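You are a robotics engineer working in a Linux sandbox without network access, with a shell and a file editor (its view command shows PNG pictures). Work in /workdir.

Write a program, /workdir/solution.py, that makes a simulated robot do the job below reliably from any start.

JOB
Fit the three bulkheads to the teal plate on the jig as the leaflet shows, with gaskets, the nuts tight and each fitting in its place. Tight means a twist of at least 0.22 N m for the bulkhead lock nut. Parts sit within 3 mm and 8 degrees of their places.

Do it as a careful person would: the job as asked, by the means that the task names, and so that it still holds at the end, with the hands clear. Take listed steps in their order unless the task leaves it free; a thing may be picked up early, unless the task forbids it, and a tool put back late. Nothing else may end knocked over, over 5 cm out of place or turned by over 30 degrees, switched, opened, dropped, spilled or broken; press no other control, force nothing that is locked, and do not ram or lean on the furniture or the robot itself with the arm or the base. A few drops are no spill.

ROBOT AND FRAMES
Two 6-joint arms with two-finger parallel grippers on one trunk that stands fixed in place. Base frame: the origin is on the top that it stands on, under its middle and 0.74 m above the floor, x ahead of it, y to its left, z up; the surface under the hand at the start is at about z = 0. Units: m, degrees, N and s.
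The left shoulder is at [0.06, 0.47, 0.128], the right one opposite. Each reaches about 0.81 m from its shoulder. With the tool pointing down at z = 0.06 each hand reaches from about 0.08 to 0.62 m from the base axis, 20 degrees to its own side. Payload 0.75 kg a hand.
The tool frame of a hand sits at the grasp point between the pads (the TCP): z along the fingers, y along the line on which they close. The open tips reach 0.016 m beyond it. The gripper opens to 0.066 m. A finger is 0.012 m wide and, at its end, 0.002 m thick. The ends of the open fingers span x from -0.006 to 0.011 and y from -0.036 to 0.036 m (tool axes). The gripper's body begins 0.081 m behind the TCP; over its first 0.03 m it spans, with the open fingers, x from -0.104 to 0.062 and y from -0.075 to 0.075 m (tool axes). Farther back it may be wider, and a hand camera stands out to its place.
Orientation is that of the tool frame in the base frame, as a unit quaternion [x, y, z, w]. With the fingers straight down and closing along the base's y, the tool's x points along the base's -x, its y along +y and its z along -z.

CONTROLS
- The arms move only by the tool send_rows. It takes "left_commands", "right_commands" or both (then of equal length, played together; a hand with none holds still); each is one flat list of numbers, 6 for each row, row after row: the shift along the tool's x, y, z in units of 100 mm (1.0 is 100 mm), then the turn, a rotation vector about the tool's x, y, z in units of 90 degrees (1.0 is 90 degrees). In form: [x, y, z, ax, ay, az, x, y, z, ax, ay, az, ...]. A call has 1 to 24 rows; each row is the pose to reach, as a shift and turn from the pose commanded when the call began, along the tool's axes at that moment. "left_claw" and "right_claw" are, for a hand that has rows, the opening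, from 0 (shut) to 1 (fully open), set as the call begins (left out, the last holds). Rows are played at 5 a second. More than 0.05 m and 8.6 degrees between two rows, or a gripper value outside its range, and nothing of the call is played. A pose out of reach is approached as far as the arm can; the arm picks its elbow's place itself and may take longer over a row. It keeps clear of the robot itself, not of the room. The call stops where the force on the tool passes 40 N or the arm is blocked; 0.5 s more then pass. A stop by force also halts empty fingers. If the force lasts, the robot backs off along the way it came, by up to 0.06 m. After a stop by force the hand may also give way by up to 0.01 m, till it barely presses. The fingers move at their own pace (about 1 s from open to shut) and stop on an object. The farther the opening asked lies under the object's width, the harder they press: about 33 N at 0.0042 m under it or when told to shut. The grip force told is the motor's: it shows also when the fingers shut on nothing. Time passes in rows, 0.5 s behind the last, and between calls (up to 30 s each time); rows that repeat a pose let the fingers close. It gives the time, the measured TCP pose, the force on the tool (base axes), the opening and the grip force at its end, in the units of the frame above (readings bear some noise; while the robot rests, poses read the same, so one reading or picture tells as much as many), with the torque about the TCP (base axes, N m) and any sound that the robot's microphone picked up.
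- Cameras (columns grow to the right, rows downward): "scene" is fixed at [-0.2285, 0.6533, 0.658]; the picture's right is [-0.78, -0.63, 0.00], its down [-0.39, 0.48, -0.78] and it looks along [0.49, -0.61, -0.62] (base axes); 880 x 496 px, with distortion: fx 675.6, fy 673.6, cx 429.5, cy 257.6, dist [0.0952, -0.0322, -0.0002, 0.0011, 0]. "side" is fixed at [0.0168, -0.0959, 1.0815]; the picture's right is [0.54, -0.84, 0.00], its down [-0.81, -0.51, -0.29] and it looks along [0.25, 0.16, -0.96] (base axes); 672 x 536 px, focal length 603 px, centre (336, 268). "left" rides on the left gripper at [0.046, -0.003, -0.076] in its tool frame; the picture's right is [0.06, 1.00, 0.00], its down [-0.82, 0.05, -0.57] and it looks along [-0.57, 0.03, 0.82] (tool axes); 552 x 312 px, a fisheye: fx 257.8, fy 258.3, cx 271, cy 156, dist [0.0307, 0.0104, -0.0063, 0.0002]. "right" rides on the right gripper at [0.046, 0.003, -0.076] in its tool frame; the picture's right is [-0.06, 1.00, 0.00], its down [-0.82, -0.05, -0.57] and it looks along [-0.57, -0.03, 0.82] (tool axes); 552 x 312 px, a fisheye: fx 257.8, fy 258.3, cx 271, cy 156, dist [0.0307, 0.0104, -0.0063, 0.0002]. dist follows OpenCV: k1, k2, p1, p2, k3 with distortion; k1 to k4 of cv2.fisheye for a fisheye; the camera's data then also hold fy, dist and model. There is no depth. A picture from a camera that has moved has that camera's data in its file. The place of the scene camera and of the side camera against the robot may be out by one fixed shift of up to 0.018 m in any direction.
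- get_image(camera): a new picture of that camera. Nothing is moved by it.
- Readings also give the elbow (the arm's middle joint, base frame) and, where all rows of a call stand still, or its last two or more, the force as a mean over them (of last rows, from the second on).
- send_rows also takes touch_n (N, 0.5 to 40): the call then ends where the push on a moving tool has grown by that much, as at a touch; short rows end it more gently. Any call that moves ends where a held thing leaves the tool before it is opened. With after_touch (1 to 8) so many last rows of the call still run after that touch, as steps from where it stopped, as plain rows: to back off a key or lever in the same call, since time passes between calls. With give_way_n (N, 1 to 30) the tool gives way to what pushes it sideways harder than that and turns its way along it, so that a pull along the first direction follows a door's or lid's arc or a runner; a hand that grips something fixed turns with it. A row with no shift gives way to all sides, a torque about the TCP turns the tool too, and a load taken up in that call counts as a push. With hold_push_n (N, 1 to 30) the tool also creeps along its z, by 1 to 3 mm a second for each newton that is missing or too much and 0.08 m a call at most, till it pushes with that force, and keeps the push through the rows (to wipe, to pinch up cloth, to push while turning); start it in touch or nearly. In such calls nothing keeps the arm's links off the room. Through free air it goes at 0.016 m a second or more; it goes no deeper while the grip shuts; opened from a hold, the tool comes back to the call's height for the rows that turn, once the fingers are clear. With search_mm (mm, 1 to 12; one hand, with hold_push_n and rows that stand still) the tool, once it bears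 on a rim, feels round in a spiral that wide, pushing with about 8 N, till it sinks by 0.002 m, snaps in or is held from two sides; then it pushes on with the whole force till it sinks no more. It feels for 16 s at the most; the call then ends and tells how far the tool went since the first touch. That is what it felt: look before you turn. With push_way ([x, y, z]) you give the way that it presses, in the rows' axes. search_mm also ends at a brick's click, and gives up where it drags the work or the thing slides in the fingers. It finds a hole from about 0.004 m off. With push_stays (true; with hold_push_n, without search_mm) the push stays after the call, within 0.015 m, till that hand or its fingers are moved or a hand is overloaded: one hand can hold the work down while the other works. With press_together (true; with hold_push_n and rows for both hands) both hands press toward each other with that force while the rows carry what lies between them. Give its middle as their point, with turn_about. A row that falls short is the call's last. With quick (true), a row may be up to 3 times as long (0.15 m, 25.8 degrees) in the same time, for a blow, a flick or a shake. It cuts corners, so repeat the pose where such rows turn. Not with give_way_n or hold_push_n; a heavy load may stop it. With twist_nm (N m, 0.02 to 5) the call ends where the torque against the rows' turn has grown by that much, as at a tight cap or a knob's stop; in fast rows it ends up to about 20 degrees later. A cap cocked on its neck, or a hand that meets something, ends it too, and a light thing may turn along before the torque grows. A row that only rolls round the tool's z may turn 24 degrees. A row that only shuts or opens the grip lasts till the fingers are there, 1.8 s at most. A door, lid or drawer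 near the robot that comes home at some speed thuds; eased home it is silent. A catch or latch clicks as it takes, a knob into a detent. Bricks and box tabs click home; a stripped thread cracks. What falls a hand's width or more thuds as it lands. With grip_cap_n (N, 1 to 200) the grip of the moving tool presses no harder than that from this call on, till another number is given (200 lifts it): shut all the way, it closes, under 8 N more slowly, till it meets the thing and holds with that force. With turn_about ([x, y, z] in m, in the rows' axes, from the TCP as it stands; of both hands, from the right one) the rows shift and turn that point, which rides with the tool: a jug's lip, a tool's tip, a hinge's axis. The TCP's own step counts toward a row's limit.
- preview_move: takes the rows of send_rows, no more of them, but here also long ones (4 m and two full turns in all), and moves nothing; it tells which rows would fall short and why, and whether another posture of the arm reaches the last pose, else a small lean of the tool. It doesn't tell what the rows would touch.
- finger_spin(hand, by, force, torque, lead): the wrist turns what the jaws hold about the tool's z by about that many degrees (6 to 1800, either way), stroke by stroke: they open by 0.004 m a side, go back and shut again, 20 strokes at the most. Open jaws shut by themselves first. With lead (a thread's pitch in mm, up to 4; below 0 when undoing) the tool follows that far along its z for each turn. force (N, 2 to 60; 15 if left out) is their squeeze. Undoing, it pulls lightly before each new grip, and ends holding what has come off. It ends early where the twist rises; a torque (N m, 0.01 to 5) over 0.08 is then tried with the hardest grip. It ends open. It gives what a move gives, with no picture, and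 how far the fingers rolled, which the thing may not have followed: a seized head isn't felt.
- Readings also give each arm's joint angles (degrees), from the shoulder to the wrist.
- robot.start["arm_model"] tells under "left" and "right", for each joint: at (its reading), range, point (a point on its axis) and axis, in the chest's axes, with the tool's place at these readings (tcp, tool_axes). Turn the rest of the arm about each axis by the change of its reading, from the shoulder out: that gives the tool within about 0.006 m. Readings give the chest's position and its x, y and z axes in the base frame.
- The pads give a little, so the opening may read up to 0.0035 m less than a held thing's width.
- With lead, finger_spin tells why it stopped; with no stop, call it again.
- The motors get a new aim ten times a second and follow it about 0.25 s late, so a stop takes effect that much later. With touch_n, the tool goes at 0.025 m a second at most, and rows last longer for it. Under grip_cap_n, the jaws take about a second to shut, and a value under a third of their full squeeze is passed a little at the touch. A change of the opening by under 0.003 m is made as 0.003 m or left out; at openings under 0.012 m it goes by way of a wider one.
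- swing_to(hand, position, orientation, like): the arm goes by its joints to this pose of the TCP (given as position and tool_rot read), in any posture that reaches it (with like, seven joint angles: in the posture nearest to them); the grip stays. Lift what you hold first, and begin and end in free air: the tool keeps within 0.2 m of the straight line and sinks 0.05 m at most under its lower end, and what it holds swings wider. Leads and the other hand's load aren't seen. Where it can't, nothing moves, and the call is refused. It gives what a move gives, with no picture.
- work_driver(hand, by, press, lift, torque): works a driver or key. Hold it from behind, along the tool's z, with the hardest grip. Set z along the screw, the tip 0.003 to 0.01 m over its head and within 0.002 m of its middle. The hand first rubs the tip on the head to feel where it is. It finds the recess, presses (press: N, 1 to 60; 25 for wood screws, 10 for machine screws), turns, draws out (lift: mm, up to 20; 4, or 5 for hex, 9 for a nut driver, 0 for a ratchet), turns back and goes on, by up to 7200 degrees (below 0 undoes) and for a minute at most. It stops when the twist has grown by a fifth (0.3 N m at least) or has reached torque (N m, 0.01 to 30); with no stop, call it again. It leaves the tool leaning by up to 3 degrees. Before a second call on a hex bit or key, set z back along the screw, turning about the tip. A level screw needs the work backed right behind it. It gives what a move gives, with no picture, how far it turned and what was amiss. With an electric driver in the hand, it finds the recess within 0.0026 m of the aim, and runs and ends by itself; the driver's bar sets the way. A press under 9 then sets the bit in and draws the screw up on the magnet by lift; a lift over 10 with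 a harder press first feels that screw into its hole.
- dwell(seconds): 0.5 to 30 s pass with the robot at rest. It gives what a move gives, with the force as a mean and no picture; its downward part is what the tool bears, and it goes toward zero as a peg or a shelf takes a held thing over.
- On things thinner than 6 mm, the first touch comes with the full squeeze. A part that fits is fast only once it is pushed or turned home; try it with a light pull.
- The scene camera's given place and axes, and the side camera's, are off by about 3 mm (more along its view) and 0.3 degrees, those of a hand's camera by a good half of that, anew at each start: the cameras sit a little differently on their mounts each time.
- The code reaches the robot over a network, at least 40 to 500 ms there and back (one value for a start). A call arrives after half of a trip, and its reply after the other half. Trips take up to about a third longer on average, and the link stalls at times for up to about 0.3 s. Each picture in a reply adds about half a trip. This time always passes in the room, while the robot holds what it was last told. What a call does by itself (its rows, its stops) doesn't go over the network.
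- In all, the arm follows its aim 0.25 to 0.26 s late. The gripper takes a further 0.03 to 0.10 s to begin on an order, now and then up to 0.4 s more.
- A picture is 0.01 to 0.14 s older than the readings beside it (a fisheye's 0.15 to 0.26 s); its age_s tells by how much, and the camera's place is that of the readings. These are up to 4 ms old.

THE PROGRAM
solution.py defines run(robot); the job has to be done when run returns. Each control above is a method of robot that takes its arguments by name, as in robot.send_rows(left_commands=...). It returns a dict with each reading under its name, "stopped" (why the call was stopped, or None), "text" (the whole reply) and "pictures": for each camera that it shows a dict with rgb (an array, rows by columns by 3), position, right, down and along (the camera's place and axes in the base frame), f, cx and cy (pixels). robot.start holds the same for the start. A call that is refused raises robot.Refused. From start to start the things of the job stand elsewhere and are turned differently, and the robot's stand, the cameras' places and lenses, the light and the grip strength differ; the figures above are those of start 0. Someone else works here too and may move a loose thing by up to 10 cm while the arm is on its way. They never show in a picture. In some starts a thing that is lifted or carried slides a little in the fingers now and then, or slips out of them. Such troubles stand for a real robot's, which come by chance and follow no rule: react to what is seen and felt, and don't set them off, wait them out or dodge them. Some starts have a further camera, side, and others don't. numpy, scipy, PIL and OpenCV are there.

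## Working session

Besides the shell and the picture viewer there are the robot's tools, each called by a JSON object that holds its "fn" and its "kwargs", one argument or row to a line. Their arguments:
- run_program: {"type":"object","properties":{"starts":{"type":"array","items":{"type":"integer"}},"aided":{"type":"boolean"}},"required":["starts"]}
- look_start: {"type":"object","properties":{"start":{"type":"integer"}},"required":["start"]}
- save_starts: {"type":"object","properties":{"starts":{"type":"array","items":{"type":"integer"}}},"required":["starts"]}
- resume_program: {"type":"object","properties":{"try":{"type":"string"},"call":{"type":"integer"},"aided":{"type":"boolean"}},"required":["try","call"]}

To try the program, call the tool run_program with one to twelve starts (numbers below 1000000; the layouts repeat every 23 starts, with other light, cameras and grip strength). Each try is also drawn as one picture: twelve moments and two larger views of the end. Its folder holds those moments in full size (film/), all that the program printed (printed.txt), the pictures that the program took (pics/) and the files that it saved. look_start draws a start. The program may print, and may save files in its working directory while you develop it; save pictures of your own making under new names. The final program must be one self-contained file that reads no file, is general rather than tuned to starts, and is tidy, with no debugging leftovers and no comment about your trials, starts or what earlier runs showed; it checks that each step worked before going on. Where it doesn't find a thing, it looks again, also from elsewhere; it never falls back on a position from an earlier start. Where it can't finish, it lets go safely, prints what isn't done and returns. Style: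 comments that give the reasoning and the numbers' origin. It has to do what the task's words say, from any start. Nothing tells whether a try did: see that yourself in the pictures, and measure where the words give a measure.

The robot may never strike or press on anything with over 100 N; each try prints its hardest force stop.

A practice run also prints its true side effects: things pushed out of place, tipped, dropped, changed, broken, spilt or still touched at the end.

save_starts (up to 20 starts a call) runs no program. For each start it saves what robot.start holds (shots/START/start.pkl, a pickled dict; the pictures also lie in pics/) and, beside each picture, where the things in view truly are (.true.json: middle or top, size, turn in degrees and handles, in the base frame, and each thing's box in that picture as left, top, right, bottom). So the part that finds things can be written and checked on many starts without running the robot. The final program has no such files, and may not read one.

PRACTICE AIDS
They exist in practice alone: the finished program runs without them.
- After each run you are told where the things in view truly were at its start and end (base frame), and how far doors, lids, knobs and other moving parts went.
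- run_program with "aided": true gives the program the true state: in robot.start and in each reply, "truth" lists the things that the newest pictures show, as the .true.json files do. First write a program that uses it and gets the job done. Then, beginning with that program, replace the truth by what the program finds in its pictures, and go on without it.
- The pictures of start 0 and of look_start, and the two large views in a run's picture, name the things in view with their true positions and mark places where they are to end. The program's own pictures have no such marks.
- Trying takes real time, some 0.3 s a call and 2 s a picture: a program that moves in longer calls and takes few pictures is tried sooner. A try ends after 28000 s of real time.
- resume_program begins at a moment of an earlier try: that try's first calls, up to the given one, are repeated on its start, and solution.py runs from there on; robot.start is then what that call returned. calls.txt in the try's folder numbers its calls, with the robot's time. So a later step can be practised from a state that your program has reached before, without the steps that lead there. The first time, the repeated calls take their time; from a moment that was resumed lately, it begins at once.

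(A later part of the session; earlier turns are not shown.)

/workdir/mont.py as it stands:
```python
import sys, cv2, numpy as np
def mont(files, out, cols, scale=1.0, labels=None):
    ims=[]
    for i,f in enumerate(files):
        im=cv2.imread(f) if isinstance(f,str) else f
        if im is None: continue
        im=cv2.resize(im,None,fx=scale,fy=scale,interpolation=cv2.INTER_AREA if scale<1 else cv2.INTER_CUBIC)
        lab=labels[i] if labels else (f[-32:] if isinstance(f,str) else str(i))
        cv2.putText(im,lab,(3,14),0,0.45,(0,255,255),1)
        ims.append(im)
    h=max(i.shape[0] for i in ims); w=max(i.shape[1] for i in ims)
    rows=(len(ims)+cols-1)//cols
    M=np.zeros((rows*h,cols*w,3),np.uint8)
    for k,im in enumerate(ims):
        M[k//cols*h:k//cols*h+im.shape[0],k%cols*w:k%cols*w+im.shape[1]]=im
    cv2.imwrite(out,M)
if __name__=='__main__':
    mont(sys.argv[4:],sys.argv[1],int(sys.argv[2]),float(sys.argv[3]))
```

View /workdir/v/a.png

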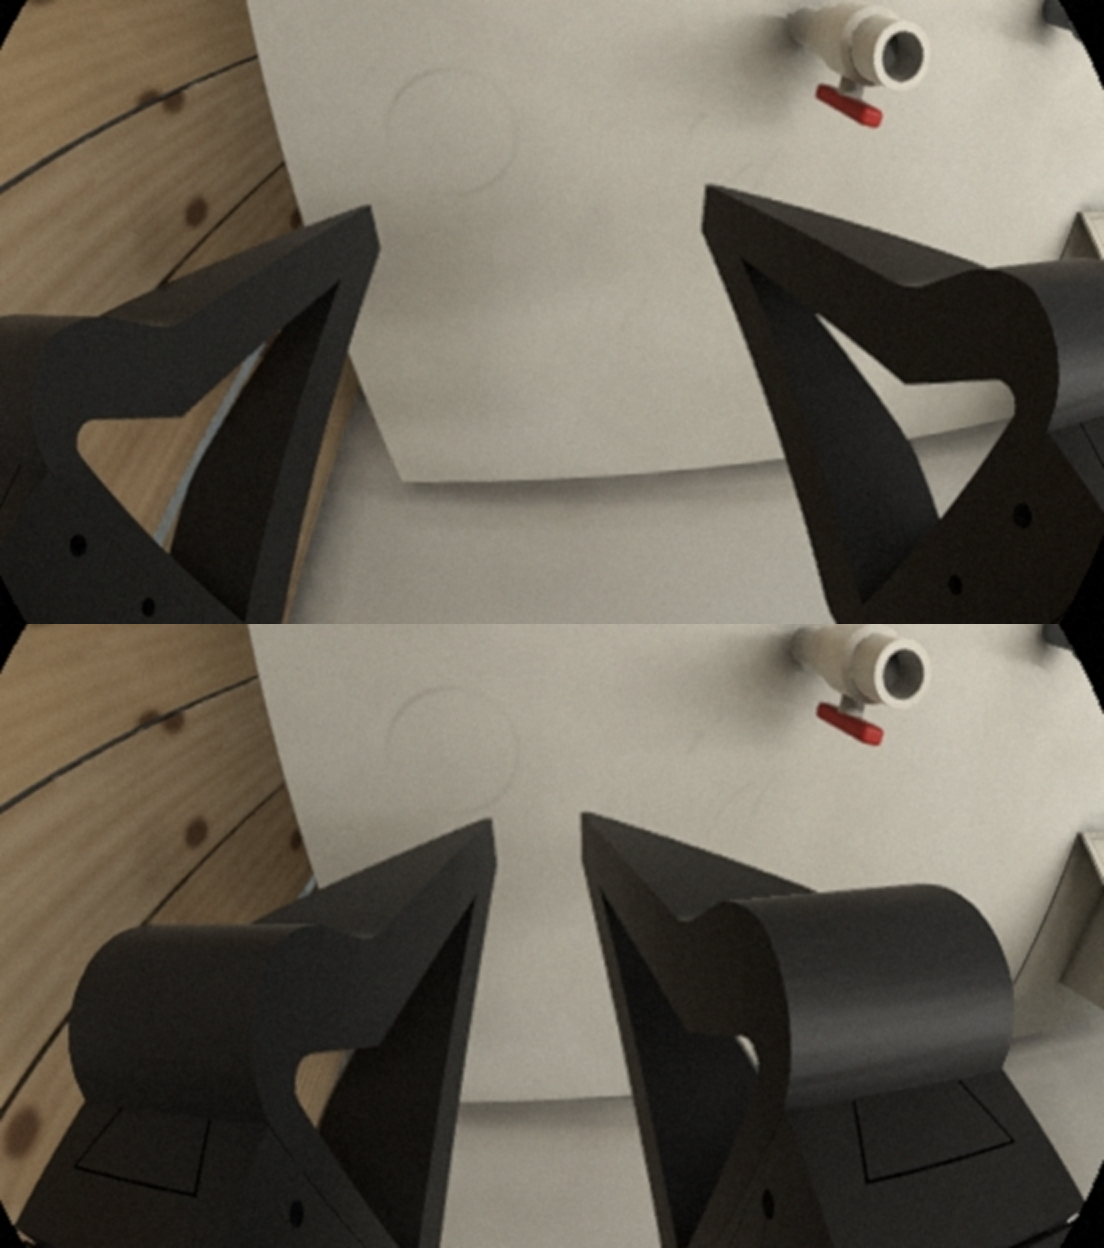

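```bash
cd /workdir && ls -la && cat kin.py && cat eng.py
```

```text
total 510268
drwxr-xr-x  7 agent agent      4096 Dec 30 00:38 .
drwxr-xr-x 22 root  root       4096 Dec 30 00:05 ..
-rw-r--r--  1 agent agent       769 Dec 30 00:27 an1.py
-rw-r--r--  1 agent agent      2286 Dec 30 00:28 an2.py
-rw-r--r--  1 agent agent      6032 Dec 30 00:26 ba.py
-rw-r--r--  1 agent agent       905 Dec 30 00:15 cam.py
-rw-r--r--  1 agent agent      9622 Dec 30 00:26 eng.py
-rw-r--r--  1 agent agent      2288 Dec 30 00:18 explore2.py
-rw-r--r--  1 agent agent 409958965 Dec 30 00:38 fing.pkl
-rw-r--r--  1 agent agent      1476 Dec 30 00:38 fing.py
-rw-r--r--  1 agent agent      1824 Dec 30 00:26 geo.py
-rw-r--r--  1 agent agent      1092 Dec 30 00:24 kin.py
-rw-r--r--  1 agent agent      1038 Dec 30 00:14 lay.py
-rw-r--r--  1 agent agent       849 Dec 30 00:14 mont.py
-rw-r--r--  1 agent agent      1170 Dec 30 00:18 ov.py
drwxr-xr-x  2 agent agent      4096 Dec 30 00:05 pics
-rw-r--r--  1 agent agent       709 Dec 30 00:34 plot.py
-rw-r--r--  1 agent agent 112445694 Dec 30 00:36 prof.pkl
-rw-r--r--  1 agent agent      1435 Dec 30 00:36 prof.py
drwxr-xr-x  8 agent agent      4096 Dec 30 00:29 runs
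drwxr-xr-x 42 agent agent      4096 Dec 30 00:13 shots
-rw-r--r--  1 agent agent      3553 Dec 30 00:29 solution.py
drwxr-xr-x  3 agent agent      4096 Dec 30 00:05 start0
drwxr-xr-x  2 agent agent      4096 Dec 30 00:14 v
import numpy as np
from scipy.spatial.transform import Rotation as Rot
def rot(axis,a):
    c,s=np.cos(a),np.sin(a);i,j=[(1,2),(2,0),(0,1)][axis]
    R=np.eye(3);R[i,i]=R[j,j]=c;R[i,j]=-s;R[j,i]=s;return R
TOOL=np.array([[0,0,1.],[0,1,0],[-1,0,0]])
def fk(side,q):
    """side +1 left, -1 right. q rad (6) in reading convention. returns p,R,J"""
    s=side
    p=np.array([0.06,0.47*s,0.128]);R=np.eye(3);ax=[];pt=[]
    for a,sg,ang,off in ((2,-s,q[0],(0,0,0)),(1,1,q[1],(0.05955,0,0.3)),(1,1,q[2]-np.pi/2,(0.3,0,0)),(0,-s,q[3],(0,0,0)),(1,1,q[4],(0.1997,0,0)),(0,-s,q[5],(0,0,0))):
        ax.append(R[:,a]*sg);pt.append(p)
        R=R@rot(a,sg*ang);p=p+R@np.array(off,float)
    ax=np.array(ax);pt=np.array(pt)
    return p,R@TOOL,np.vstack([np.cross(ax,p-pt).T,ax.T])
def ik(side,p,R,q):
    q=np.array(q,float)
    for i in range(20):
        p0,R0,J=fk(side,q);e=np.r_[p-p0,Rot.from_matrix(R@R0.T).as_rotvec()]
        q+=np.linalg.solve(J.T@J+1e-8*np.eye(6),J.T@e)
        if np.abs(e).max()<1e-7:break
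    return q
def qread(r,h): return np.radians(np.delete(r[h+'_joint angles'],2))
import numpy as np, cv2
from scipy.spatial.transform import Rotation as Rot
def rv(v): return cv2.Rodrigues(np.asarray(v,float))[0]
def vr(R): return Rot.from_matrix(R).as_rotvec()
def rz(a): return rv([0,0,a])
def unit(v): return v/np.maximum(np.linalg.norm(v,axis=-1,keepdims=True),1e-12)
COL=dict(table=(185,183,175),wood=(175,140,100),orange=(190,95,35),red=(175,60,40),teal=(55,140,132),black=(42,42,44),grey=(80,82,88),blue=(35,65,135),white=(205,203,195),shade=(110,108,104))
CN=list(COL);LOGC=np.log(np.array([COL[c] for c in CN],float)+8)
class Camera:
    def __init__(s,p):
        s.t=np.array(p['position'],float);R=np.c_[p['right'],p['down'],p['along']]
        u,_,v=np.linalg.svd(R);s.R=u@v
        s.f=np.array([p['f'],p.get('fy',p['f'])]);s.c=np.array([p['cx'],p['cy']],float)
        s.model=p.get('model');s.k=p.get('dist');s.rgb=p['rgb'];s.h,s.w=s.rgb.shape[:2]
        s.lin=cv2.GaussianBlur((s.rgb.astype(np.float32)/255)**2.2,(0,0),0.6);s.img=255*s.lin**(1/2.2)
        s.mask=np.ones((s.h,s.w),bool)
    def pix(s,Q):
        x,y,z=Q.T
        if s.model=='fisheye':
            r=np.hypot(x,y);th=np.arctan2(r,z);t2=th*th;k=s.k
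            d=th*(1+t2*(k[0]+t2*(k[1]+t2*(k[2]+t2*k[3]))))/np.maximum(r,1e-9)
            return np.c_[x*d,y*d]*s.f+s.c
        z=np.maximum(z,1e-3);x=x/z;y=y/z
        if s.model=='radial':
            k1,k2,p1,p2,k3=s.k;r2=np.minimum(x*x+y*y,1.5);g=1+r2*(k1+r2*(k2+r2*k3))
            x,y=x*g+2*p1*x*y+p2*(r2+2*x*x),y*g+p1*(r2+2*y*y)+2*p2*x*y
        return np.c_[x,y]*s.f+s.c
    def project(s,P): return s.pix((np.atleast_2d(P)-s.t)@s.R)
    def rays(s,uv):
        m=(np.atleast_2d(uv)-s.c)/s.f
        if s.model=='fisheye':
            d=np.maximum(np.linalg.norm(m,axis=1),1e-9);th=d.copy();k=s.k
            for _ in range(8): t2=th*th;th=d/(1+t2*(k[0]+t2*(k[1]+t2*(k[2]+t2*k[3]))))
            return np.c_[m*(np.sin(th)/d)[:,None],np.cos(th)]@s.R.T
        Q=np.c_[m,np.ones(len(m))]
        for _ in range(8): Q[:,:2]+=m-(s.pix(Q)-s.c)/s.f
        return unit(Q)@s.R.T
    def on_plane(s,uv,z):
        d=s.rays(uv);return s.t+d*((z-s.t[2])/d[:,2])[:,None]
    def sees(s,uv,margin=2):
        u=np.round(uv).astype(int);ok=(u[:,0]>=margin)&(u[:,0]<s.w-margin)&(u[:,1]>=margin)&(u[:,1]<s.h-margin)
        ok[ok]=s.mask[u[ok,1],u[ok,0]];return ok
class Circle:
    def __init__(s,d,x=0,y=0): s.r=d/2;s.c=np.array([x,y],float)
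    def span(s,o,d):
        o=o[:2]-s.c;a=np.maximum(d[:,0]**2+d[:,1]**2,1e-12);b=d[:,:2]@o;q=b*b-a*(o@o-s.r**2)
        w=np.sqrt(np.maximum(q,0));return np.where(q>0,(-b-w)/a,9.),np.where(q>0,(-b+w)/a,-9.)
    def rim(s,step,n=None):
        n=n or max(16,int(2*np.pi*s.r/step));a=(np.arange(n)+.5)*2*np.pi/n;e=np.c_[np.cos(a),np.sin(a)]
        return s.c+s.r*e,e[:,::-1]*[-1,1]
    def uprights(s,o):
        v=o[:2]-s.c;D=np.linalg.norm(v)
        if D<s.r*1.2: return np.zeros((0,2))
        a=np.arctan2(v[1],v[0])+np.array([1,-1])*np.arccos(s.r/D);return s.c+s.r*np.c_[np.cos(a),np.sin(a)]
class Polygon:
    def __init__(s,v):
        s.v=np.array(v,float);s.e=np.roll(s.v,-1,0)-s.v;s.n=unit(s.e[:,::-1]*[1,-1]);s.o=(s.n*s.v).sum(1)
    def span(s,o,d):
        den=d[:,:2]@s.n.T;den[np.abs(den)<1e-12]=1e-12;t=(s.o-s.n@o[:2])/den
        return np.where(den<0,t,-9).max(1),np.where(den>0,t,9).min(1)
    def rim(s,step):
        P=[];T=[]
        for v,e in zip(s.v,s.e):
            L=np.linalg.norm(e);n=max(1,int(L/step));P.append(v+e*((np.arange(n)+1)/(n+1))[:,None]);T.append(np.tile(e/L,(n,1)))
        return np.vstack(P),np.vstack(T)
    def uprights(s,o): return s.v
def ngon(n,flats,x=0,y=0):
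    a=(np.arange(n)+.5)*2*np.pi/n;return Polygon(np.c_[np.cos(a),np.sin(a)]*flats/2/np.cos(np.pi/n)+[x,y])
def box(l,w,x=0,y=0): return Polygon(np.array([[1,-1],[1,1],[-1,1],[-1,-1]])*[l/2,w/2]+[x,y])
class Solid:
    def __init__(s,colour,z0,z1,outer,*holes,step=0.003,tag=''):
        s.col=CN.index(colour);s.z0=z0;s.z1=z1;s.outer=outer;s.holes=holes;s.step=step;s.tag=tag
        P=[];T=[];G=[]
        for i,c in enumerate((outer,)+holes):
            p,t=c.rim(step if i==0 else min(step,0.003))
            for j,z in enumerate((z0,z1)): P.append(np.c_[p,np.full(len(p),z)]);T.append(np.c_[t,np.zeros(len(p))]);G.append(np.full(len(p),min(i,1)*2+j))
        s.P=np.vstack(P);s.T=np.vstack(T);s.G=np.concatenate(G)
    def hit(s,o,d):
        dz=np.where(np.abs(d[:,2])<1e-9,1e-9,d[:,2]);a=(s.z0-o[2])/dz;b=(s.z1-o[2])/dz
        t0,t1=s.outer.span(o,d);t0=np.maximum(t0,np.minimum(a,b));t1=np.minimum(t1,np.maximum(a,b))
        for h in s.holes:
            h0,h1=h.span(o,d);t0=np.where((h0<=t0)&(t0<h1),h1,t0)
        return np.where((t0<t1)&(t0>0),t0,9.)
    def edges(s,o):
        u=s.outer.uprights(o);n=int((s.z1-s.z0)/0.003)
        if not n or not len(u): return s.P,s.T,s.G
        z=s.z0+(np.arange(n)+.5)/n*(s.z1-s.z0)
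        P=np.c_[np.repeat(u,n,0),np.tile(z,len(u))]
        return np.vstack([s.P,P]),np.vstack([s.T,np.tile([0,0,1.],(len(P),1))]),np.r_[s.G,np.full(len(P),4)]
class Part:
    def __init__(s,kind,solids,t,R):
        s.kind=kind;s.t=np.array(t,float);s.R=np.array(R,float);s.set(solids)
    def set(s,solids):
        s.solids=solids;P=np.vstack([x.P for x in solids]);s.mid=(P.min(0)+P.max(0))/2;s.size=np.linalg.norm(P-s.mid,axis=1).max()+0.002
def cast(parts,o,d):
    depth=np.full(len(d),8.);col=np.zeros(len(d),int);who=np.full(len(d),-1)
    for i,p in enumerate(parts):
        c=p.t+p.R@p.mid-o;k=np.nonzero(c@c-(d@c)**2<p.size**2)[0]
        if not len(k): continue
        oo=(o-p.t)@p.R;dd=d[k]@p.R
        for s in p.solids:
            t=s.hit(oo,dd);m=t<depth[k];j=k[m];depth[j]=t[m];col[j]=s.col;who[j]=i
    return depth,col,who
def outline(cam,parts,use=None,clear=1.6):
    """visible colour edges: dict of arrays"""
    L=[];W=[];T=[];I=[];G=[]
    for i,p in enumerate(parts):
        if use is not None and p not in use: continue
        o=(cam.t-p.t)@p.R
        for j,s in enumerate(p.solids):
            P,t,g=s.edges(o);L.append(P);W.append(P@p.R.T+p.t);T.append(t@p.R.T);I.append(np.full(len(P),i));G.append(g+10*j)
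    L,W,T,I,G=map(np.concatenate,(L,W,T,I,G))
    uv=cam.project(W);k=cam.sees(uv,4)&((W-cam.t)@cam.R[:,2]>0.02)
    L,W,T,I,G,uv=L[k],W[k],T[k],I[k],G[k],uv[k]
    v=W-cam.t;D=np.linalg.norm(v,axis=1);d=v/D[:,None];m=unit(np.cross(d,T))
    e=np.array([-clear,-0.05,0.05,clear])/cam.f[0]
    dep,col,who=[a.reshape(4,-1) for a in cast(parts,cam.t,unit((d[None]+e[:,None,None]*m[None]).reshape(-1,3)))]
    front=dep[1]<dep[2]
    k=(col[0]==col[1])&(col[2]==col[3])&(col[1]!=col[2])&(np.abs(np.minimum(dep[1],dep[2])-D)<0.003)&(np.where(front,who[1],who[2])==I)
    t2=unit(cam.project(W+1e-4*T)-uv);n=t2[:,::-1]*[1,-1]
    n*=np.sign(((cam.project(W+1e-4*m)-uv)*n).sum(1))[:,None]
    flip=np.where(front,1,-1)[:,None];n=n*flip
    cin=np.where(front,col[1],col[2]);cout=np.where(front,col[2],col[1])
    return {a:b[k] for a,b in dict(L=L,W=W,T=T,I=I,G=G,uv=uv,n=n,cin=cin,cout=cout,D=D).items()}
def sel(E,k): return {a:b[k] for a,b in E.items()}
def profiles(cam,E,reach,step=0.5):
    s=np.arange(-reach-2,reach+2.01,step);q=(E['uv'][:,None]+E['n'][:,None]*s[None,:,None]).astype(np.float32)
    return s,cv2.remap(cam.lin,q[...,0],q[...,1],cv2.INTER_CUBIC,borderMode=cv2.BORDER_REPLICATE)
def measure(cam,E,reach):
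    """nearest colour step of the expected kind along each normal"""
    if not len(E['n']): return dict(E,off=np.zeros(0),q=np.zeros((0,2)),s=np.zeros(0))
    s,pr=profiles(cam,E,reach);lg=np.log(255*np.maximum(pr,0)**(1/2.2)+8)
    w=LOGC[E['cout']]-LOGC[E['cin']]
    chroma=w-w.mean(1,keepdims=True);w=chroma+w.mean(1,keepdims=True)*np.where(np.linalg.norm(chroma,axis=1)>0.3,0.1,1)[:,None]
    full=LOGC[E['cout']]-LOGC[E['cin']];w=w/(w*full).sum(1,keepdims=True)
    f=(lg*w[:,None]).sum(2);g=f[:,8:]-f[:,:-8];s=s[4:-4]
    k=np.argmax(np.minimum(g,1.0)*(1-0.4*(s/reach)**2)+0.05*g,1);i=np.arange(len(k));st=g[i,k]
    # subpixel: steepest place of the plain colour step
    dc=unit(pr[i,k+8]-pr[i,k]);lin=(pr*dc[:,None]).sum(2);gl=lin[:,6:-2]-lin[:,2:-6]
    near=np.abs(np.arange(len(s))[None]-k[:,None])<=3
    k2=np.clip(np.argmax(np.where(near,gl,-1e9),1),1,len(s)-2)
    a,b,c=gl[i,k2-1],gl[i,k2],gl[i,k2+1];den=a-2*b+c
    off=s[k2]+0.5*np.clip(0.5*(a-c)/np.minimum(den,-1e-6),-1,1)
    q=E['uv']+E['n']*off[:,None]
    ok=(st>0.25)&(b>=a)&(b>=c)&cam.sees(q)
    return sel(dict(E,off=off,q=q,s=st),ok)
def draw(cam,E,scale=1,M=None):
    im=cv2.resize(cam.rgb[...,::-1],None,fx=scale,fy=scale,interpolation=cv2.INTER_CUBIC)
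    for pts,c in ((E['uv'],(0,255,0)),(M['q'] if M else [],(255,0,255))):
        for u in pts: cv2.circle(im,tuple((((u+.5)*scale-.5)*16).astype(int)),12,c,-1,cv2.LINE_AA,4)
    return im

def grad(cam,W,n):
    uv=cam.project(W);return uv,np.stack([((cam.project(W+e*1e-5)-uv)*n).sum(1)*1e5 for e in np.eye(3)],1)
def shift_search(cam,E,reach):
    """common picture shift that puts most outline points on colour steps"""
    lg=np.log(cam.img+8);w=LOGC[E['cout']]-LOGC[E['cin']];full=w.copy()
    chroma=w-w.mean(1,keepdims=True);w=chroma+w.mean(1,keepdims=True)*np.where(np.linalg.norm(chroma,axis=1)>0.3,0.1,1)[:,None];w=w/(w*full).sum(1,keepdims=True)
    g=np.arange(-reach,reach+1,1.5);S=np.stack(np.meshgrid(g,g),-1).reshape(-1,2)
    k=np.arange(len(w))[::max(1,len(w)//250)]
    def at(o):
        q=(E['uv'][k,None]+E['n'][k,None]*o+S[None]).astype(np.float32)
        return (cv2.remap(lg,q[...,0],q[...,1],cv2.INTER_LINEAR,borderMode=cv2.BORDER_REPLICATE)*w[k,None]).sum(2)
    sc=np.clip(at(1.7)-at(-1.7),-0.2,0.6).mean(0);i=np.argmax(sc);return S[i],sc[i]
```

```bash
cd /workdir && cat geo.py && cat ba.py && cat solution.py && cat lay.py
```

```text
from eng import *
D=dict(jl=.278,jw=.088,jh=.018,ho=.054,hi=.0455,hh=.024,pitch=.085,go=.044,gi=.030,ph=.030,bf=.044,bh=.008,bo=.027,bi=.021,no=.046,nh=.004,nb=.040,ni=.030)
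def model(kind,D=D):
    S=Solid;C=Circle
    if kind=='jig': return [S('wood',0,D['jh'],box(D['jl'],D['jw']),step=.006)]+[S('orange',D['jh'],D['hh'],ngon(6,D['ho'],x*D['pitch']),ngon(6,D['hi'],x*D['pitch'])) for x in(-1,0,1)]
    if kind=='gasket': return [S('red',0,.004,C(D['go']),C(D['gi']))]
    if kind=='plate': return [S('teal',0,.008,box(.25,.058),*[C(D['ph'],x*D['pitch']) for x in(-1,0,1)],step=.005)]
    if kind=='bulkhead': return [S('black',0,D['bh'],ngon(6,D['bf']),C(D['bi'])),S('black',D['bh'],.032,C(D['bo']),C(D['bi']))]
    if kind=='nut': return [S('black',0,D['nh'],C(D['no']),C(D['ni'])),S('black',D['nh'],.015,C(D['nb']),C(D['ni']))]
    if kind=='gboard': return [S('wood',0,.008,box(.2,.06),step=.006),S('wood',.008,.017,box(.19,.016),step=.006)]
    if kind=='fboard': return [S('wood',0,.008,box(.2,.06),step=.006)]
    if kind=='rest': return [S('wood',0,.02,box(.22,.04),step=.006)]
    if kind=='pipe': return [S('blue',0,.075,C(.020)),S('blue',.075,.095,C(.029))]
    if kind=='barb': return [S('grey',0,.03,C(.020)),S('grey',.03,.042,C(.030)),S('grey',.042,.073,C(.017))]
    if kind=='valve': return [S('white',0,.03,C(.020)),S('white',.03,.088,C(.032))]
NAMES={'bulkhead plate':'plate','small bulkhead':'bulkhead','bulkhead gasket':'gasket','drain valve':'valve','overflow pipe':'pipe','return barb':'barb','bulkhead lock nut':'nut','gasket board':'gboard','fitting board':'fboard','plate rest':'rest'}
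def true_parts(T):
    out=[]
    for t in T:
        k=NAMES.get(t['name'])
        if k: out.append(Part(k,model(k),[t['centre'][0],t['centre'][1],t['foot_top_z'][0]],rz(np.radians(t['yaw']))))
    return out
import pickle,sys,numpy as np,cv2
from geo import *
from lay import things
from mont import mont
import scipy.linalg as sl
np.set_printoptions(precision=2,suppress=True,linewidth=170)
def load(run):
    L=pickle.load(open(run+'/log.pkl','rb'));cams=[];last=None
    for tag,h,c,r in L:
        if tag=='pic':
            cam=Camera(r['pictures'][h]);cam.name=h;cam.read=last;cam.t0=cam.t.copy();cam.R0=cam.R.copy();cams.append(cam)
        else: last=r
    for h in('left','right'):
        cs=[c for c in cams if c.name==h]
        mx=np.percentile([c.img.mean(2) for c in cs],90,axis=0)
        m=cv2.erode((mx>0.55*np.median(mx[:90])).astype(np.uint8),np.ones((11,11),np.uint8))>0
        for c in cs:c.mask=m
    return cams
def find_jig(cam,gb):
    best=(-1,)
    for dx in np.arange(-.16,-.05,.015):
      for dy in np.arange(-.06,.061,.03):
        for a in np.radians(np.arange(-102,-77,3)):
            p=Part('jig',model('jig'),[gb[0]+dx,gb[1]+dy,0],rz(a));E=outline(cam,[p]);E=sel(E,E['G']>=10)
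            if len(E['n'])<60: continue
            s,sc=shift_search(cam,E,9)
            if sc>best[0]:
                p.t=cam.on_plane(cam.project(p.t)+s,0)[0];best=(sc,p)
    return best[1]
def rows(cam,M,parts):
    W=np.zeros_like(M['L'])
    for i in np.unique(M['I']): k=M['I']==i;W[k]=M['L'][k]@parts[i].R.T+parts[i].t
    uv,g=grad(cam,W,M['n']);r=((uv-M['q'])*M['n']).sum(1)
    return r,g,W
def fit_cam(cam,parts,use,reaches=(8,5,3,2)):
    E=outline(cam,parts,use)
    if len(E['n'])<20: return
    s,sc=shift_search(cam,E,30)
    c=np.median(E['uv'],0);a,b=cam.rays([c,c+s]);cam.R=rv(np.cross(b,a))@cam.R
    for reach in reaches:
        M=measure(cam,outline(cam,parts,use),reach)
        for it in range(3):
            r,g,W=rows(cam,M,parts);J=-np.c_[g,np.cross(W-cam.t,g)];w=1/(1+(r/(reach/3))**2)
            Pr=np.diag([1/.01**2]*3+[1/.06**2]*3);x=np.r_[cam.t-cam.t0,vr(cam.R@cam.R0.T)]
            d=-np.linalg.solve(J.T@(J*w[:,None])+Pr,J.T@(w*r)+Pr@x);cam.t=cam.t+d[:3];cam.R=rv(d[3:])@cam.R
# geometry derivative spec: name -> list of (kind, solid idx, group, mode)
GEO=dict(ho=[('jig',(1,2,3),(0,1,4),'r')],hi=[('jig',(1,2,3),(2,3),'r')],jh=[('jig',(1,2,3),(0,2),'z'),('jig',(0,),(1,),'z')],hh=[('jig',(1,2,3),(1,3),'z')],
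 pitch=[('jig',(1,2,3),(0,1,2,3,4),'p'),('plate',(0,),(2,3),'p')],jl=[('jig',(0,),(0,1),'x')],jw=[('jig',(0,),(0,1),'y')],go=[('gasket',(0,),(0,1,4),'r')],gi=[('gasket',(0,),(2,3),'r')],ph=[('plate',(0,),(2,3),'r')],
 bf=[('bulkhead',(0,),(0,1,4),'r')],bh=[('bulkhead',(0,),(1,),'z')],bo=[('bulkhead',(1,),(0,1,4),'r')],no=[('nut',(0,),(0,1,4),'r')],nh=[('nut',(0,),(1,),'z')],nb=[('nut',(1,),(0,1,4),'r')],ni=[('nut',(0,1),(2,3),'r')])
def geo_cols(M,g,parts,names):
    J=np.zeros((len(g),len(names)))
    for i in np.unique(M['I']):
        p=parts[i];k=np.nonzero(M['I']==i)[0];gl=g[k]@p.R;T=M['T'][k]@p.R;L=M['L'][k];G=M['G'][k]
        N=np.c_[T[:,1],-T[:,0],0*T[:,0]];up=G%10==4;N[up]=unit(L[up]*[1,1,0])
        for j,n in enumerate(names):
            for kind,so,gr,mode in GEO[n]:
                if kind!=p.kind: continue
                m=np.isin(G//10,so)&np.isin(G%10,gr)
                v={'r':N/2,'z':np.array([[0,0,1.]]),'p':np.round(L*[1,0,0]/D['pitch']),'x':N*[.5,0,0],'y':N*[0,.5,0]}[mode]
                J[k[m],j]+=((gl*v).sum(1))[m]
    return J
def bundle(cams,parts,use,names,reach,its=3):
    Ms=[measure(c,outline(c,parts,use),reach) for c in cams]
    nP=len(parts);n=6*len(cams)+3*nP+len(names);o=6*len(cams)
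    for it in range(its):
        H=np.zeros((n,n));b=np.zeros(n);res=[]
        for ci,(c,M) in enumerate(zip(cams,Ms)):
            r,g,W=rows(c,M,parts);J=np.zeros((len(r),6+3*nP+len(names)));J[:,:6]=-np.c_[g,np.cross(W-c.t,g)]
            for i in np.unique(M['I']): k=M['I']==i;J[k,6+3*i:8+3*i]=g[k,:2];J[k,8+3*i]=np.cross(W[k]-parts[i].t,g[k])[:,2]
            if it==its-1: J[:,6+3*nP:]=geo_cols(M,g,parts,names)
            w=1/(1+(r/(reach/4))**2)/0.5**2;ix=np.r_[6*ci:6*ci+6,o:n]
            H[np.ix_(ix,ix)]+=J.T@(J*w[:,None]);b[ix]+=J.T@(w*r);res.append(r);c.res=r;c.M=M
            Pr=np.array([1/.02**2]*3+[1/.1**2]*3);k=np.arange(6*ci,6*ci+6);H[k,k]+=Pr;b[k]+=Pr*np.r_[c.t-c.t0,vr(c.R@c.R0.T)]
        for i,p in enumerate(parts):
            Pr=np.array([1/.0001**2]*2+[1/.005**2]) if p.kind!='jig' else np.array([1,1,1.]);k=o+3*i+np.arange(3);H[k,k]+=Pr;b[k]+=Pr*np.r_[(p.t-p.t0)[:2],vr(p.R@p.R0.T)[2]]
        k=np.arange(o+3*nP,n);H[k,k]+=1/.002**2
        d=-np.linalg.solve(H,b)
        for ci,c in enumerate(cams): c.t=c.t+d[6*ci:6*ci+3];c.R=rv(d[6*ci+3:6*ci+6])@c.R
        for i,p in enumerate(parts): p.t[:2]+=d[o+3*i:o+3*i+2];p.R=rz(d[o+3*i+2])@p.R
    C=np.linalg.inv(H)
    for ci,c in enumerate(cams): c.cov=C[6*ci:6*ci+6,6*ci:6*ci+6]
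    for j,nm in enumerate(names): D[nm]+=d[o+3*nP+j]
    for p in parts: p.set(model(p.kind))
    res=np.concatenate(res);print(len(res),'mad',np.median(np.abs(res)).round(3),{k:round(float(D[k])*1e3,2) for k in names})
if __name__=='__main__':
    run=sys.argv[1];s=int(run.split('start')[1]);cams=load(run)
    T={ (t['name'],tuple(np.round(t['centre'],2))):t for t in things(s%23)+(things(s%23+23) if s%23+23<40 else [])}
    parts=true_parts(T.values())
    gb=[p for p in parts if p.kind=='gboard'][0].t
    parts.append(find_jig(cams[1] if cams[1].R[2,2]<-0.8 else cams[0],gb))
    for p in parts:p.t0=p.t.copy();p.R0=p.R.copy()
    use=[p for p in parts if p.kind in('gasket','plate','bulkhead','nut')]
    hand=[c for c in cams if c.name in('left','right')]
    for c in cams[:2]: fit_cam(c,parts,use)
    c=cams[1] if cams[1].R[2,2]<-0.8 else cams[0];parts[-1]=find_jig(c,gb);p=parts[-1];p.t0=p.t.copy();p.R0=p.R.copy();use.append(p);print('jig',p.t*1e3,np.degrees(vr(p.R)))
    for c in hand: fit_cam(c,parts,use)
    for reach in (4,3,2,2,2): bundle(hand,parts,use,list(GEO),reach)
    print('jig',p.t*1e3,np.degrees(vr(p.R)))
    mont([draw(c,outline(c,parts,use),1) for c in hand[::5]],'v/a.png',4,0.9)
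    pickle.dump((hand,parts),open(run+'/ba.pkl','wb'))
import numpy as np
from scipy.spatial.transform import Rotation as Rot
def rot(axis,a):
    c,s=np.cos(a),np.sin(a);i,j=[(1,2),(2,0),(0,1)][axis]
    R=np.eye(3);R[i,i]=R[j,j]=c;R[i,j]=-s;R[j,i]=s;return R
TOOL=np.array([[0,0,1.],[0,1,0],[-1,0,0]])
def fk(side,q):
    """side +1 left, -1 right. q rad (6) in reading convention. returns p,R,J"""
    s=side
    p=np.array([0.06,0.47*s,0.128]);R=np.eye(3);ax=[];pt=[]
    for a,sg,ang,off in ((2,-s,q[0],(0,0,0)),(1,1,q[1],(0.05955,0,0.3)),(1,1,q[2]-np.pi/2,(0.3,0,0)),(0,-s,q[3],(0,0,0)),(1,1,q[4],(0.1997,0,0)),(0,-s,q[5],(0,0,0))):
        ax.append(R[:,a]*sg);pt.append(p)
        R=R@rot(a,sg*ang);p=p+R@np.array(off,float)
    ax=np.array(ax);pt=np.array(pt)
    return p,R@TOOL,np.vstack([np.cross(ax,p-pt).T,ax.T])
def ik(side,p,R,q):
    q=np.array(q,float)
    for i in range(20):
        p0,R0,J=fk(side,q);e=np.r_[p-p0,Rot.from_matrix(R@R0.T).as_rotvec()]
        q+=np.linalg.solve(J.T@J+1e-8*np.eye(6),J.T@e)
        if np.abs(e).max()<1e-7:break
    return q
def qread(r,h): return np.radians(np.delete(r[h+'_joint angles'],2))
import pickle
def down(yaw, pitch=0, roll=0):
    return (Rot.from_euler('z',yaw,degrees=True)*Rot.from_euler('y',180+pitch,degrees=True)*Rot.from_euler('x',roll,degrees=True)).as_matrix()
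LOG=[]
def run(robot):
    st=robot.start
    cmd={h:[np.array(st[h+'_position']),Rot.from_quat(st[h+'_tool_rot']).as_matrix()] for h in('left','right')}
    LOG.append(('start',None,None,st))
    def move(h,p,R,tag='move',hold=0,**kw):
        p0,R0=cmd[h]; d=R0.T@(np.array(p)-p0); rv=Rot.from_matrix(R0.T@R).as_rotvec(degrees=True)
        n=int(max(1,np.ceil(np.linalg.norm(d)/0.03),np.ceil(np.linalg.norm(rv)/8)))
        rows=[]
        for i in list(range(1,n+1))+[n]*hold: rows+=list(d*i/n*10)+list(rv*i/n/90)
        r=robot.send_rows(**{h+'_commands':[float(x) for x in rows]},**kw)
        cmd[h]=[np.array(p,float),R]
        r.pop('truth',None)
        LOG.append((tag,h,cmd[h],r))
        if r['stopped']: print(r['stopped'])
        return r
    def dwell(h,tag='dwell',s=0.5):
        r=robot.dwell(seconds=s); r.pop('truth',None); LOG.append((tag,h,cmd[h],r))
    def pic(c):
        dwell(c);r=robot.get_image(camera=c); LOG.append(('pic',c,None,r)); return r
    move('left',[0.3,0.42,0.22],down(0)); move('right',[0.3,-0.42,0.22],down(0))
    move('left',[0.21,0.08,0.16],down(0))
    r=move('left',[0.21,0.08,0.08],down(0),'big')
    for i in range(8): dwell('left','creep',1.0)
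    q=ik(1,*cmd['left'],qread(r,'left'))
    for j in range(6):
        for sg in [1]*6+[-1]*12+[1]*6:
            q[j]+=np.radians(0.4 if j in(1,2) else 0.2)*sg
            move('left',*fk(1,q)[:2],tag=f'j{j}')
    move('left',[0.25,0.15,0.2],down(0))
    # leaflet
    move('left',[0.43,0.02,0.12],down(0,-25)); pic('left')
    move('left',[0.25,0.15,0.2],down(0))
    move('left',[0.3,0.42,0.22],down(0))
    move('right',[0.42,-0.5,0.2],down(0))
    for g in (1,.75,.5,.25,0):
        move('right',*cmd['right'],hold=3,right_claw=g); pic('right')
    move('right',*cmd['right'],hold=3,right_claw=1)
    for (x,y) in ((0.399,-0.355),(0.349,-0.161),(0.184,-0.183)):
        for yaw in (0,50,100):
            a=np.radians(yaw)
            for d in (0.05,0.09):
                p=[x-d*np.cos(a),y-d*np.sin(a)]
                move('right',[*cmd['right'][0][:2],0.17],cmd['right'][1]);move('right',p+[0.17],down(yaw));move('right',p+[0.125],down(yaw,-20));pic('right')
    move('right',[*cmd['right'][0][:2],0.2],cmd['right'][1])
    pickle.dump(LOG,open('log.pkl','wb'))
import json,glob,pickle,numpy as np
def things(s):
    T={}
    for f in glob.glob(f'shots/{s}/pics/*.true.json'):
        for t in json.load(open(f))['things']:
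            T[(t['name'],tuple(t['centre']))]=t
    return sorted(T.values(),key=lambda t:(t['name'],-t['centre'][1]))
if __name__=='__main__':
  for s in range(26):
    d=pickle.load(open(f'shots/{s}/start.pkl','rb'))
    print('START',s,d['left_position'],d['right_position'],d['chest position'],'scene',d['pictures']['scene']['position'],d['pictures']['scene']['rgb'].shape,'side',d['pictures'].get('side',{}).get('position'), d['pictures']['left']['rgb'].shape,d['pictures']['left']['f'])
    print('   ',' | '.join(f"{t['name'].replace('bulkhead ','')[:8]} {t['centre'][0]:.3f},{t['centre'][1]:.3f},{t['yaw']:.0f}" for t in things(s) if t['name']!='bulkhead gasket' and t['name']!='plate rest'))
  S={}
  for s in range(40):
    for t in things(s): S.setdefault(t['name'],set()).add((tuple(t['size']),tuple(t['foot_top_z']),t['tilt']))
  for k,v in S.items(): print(k,v)
```

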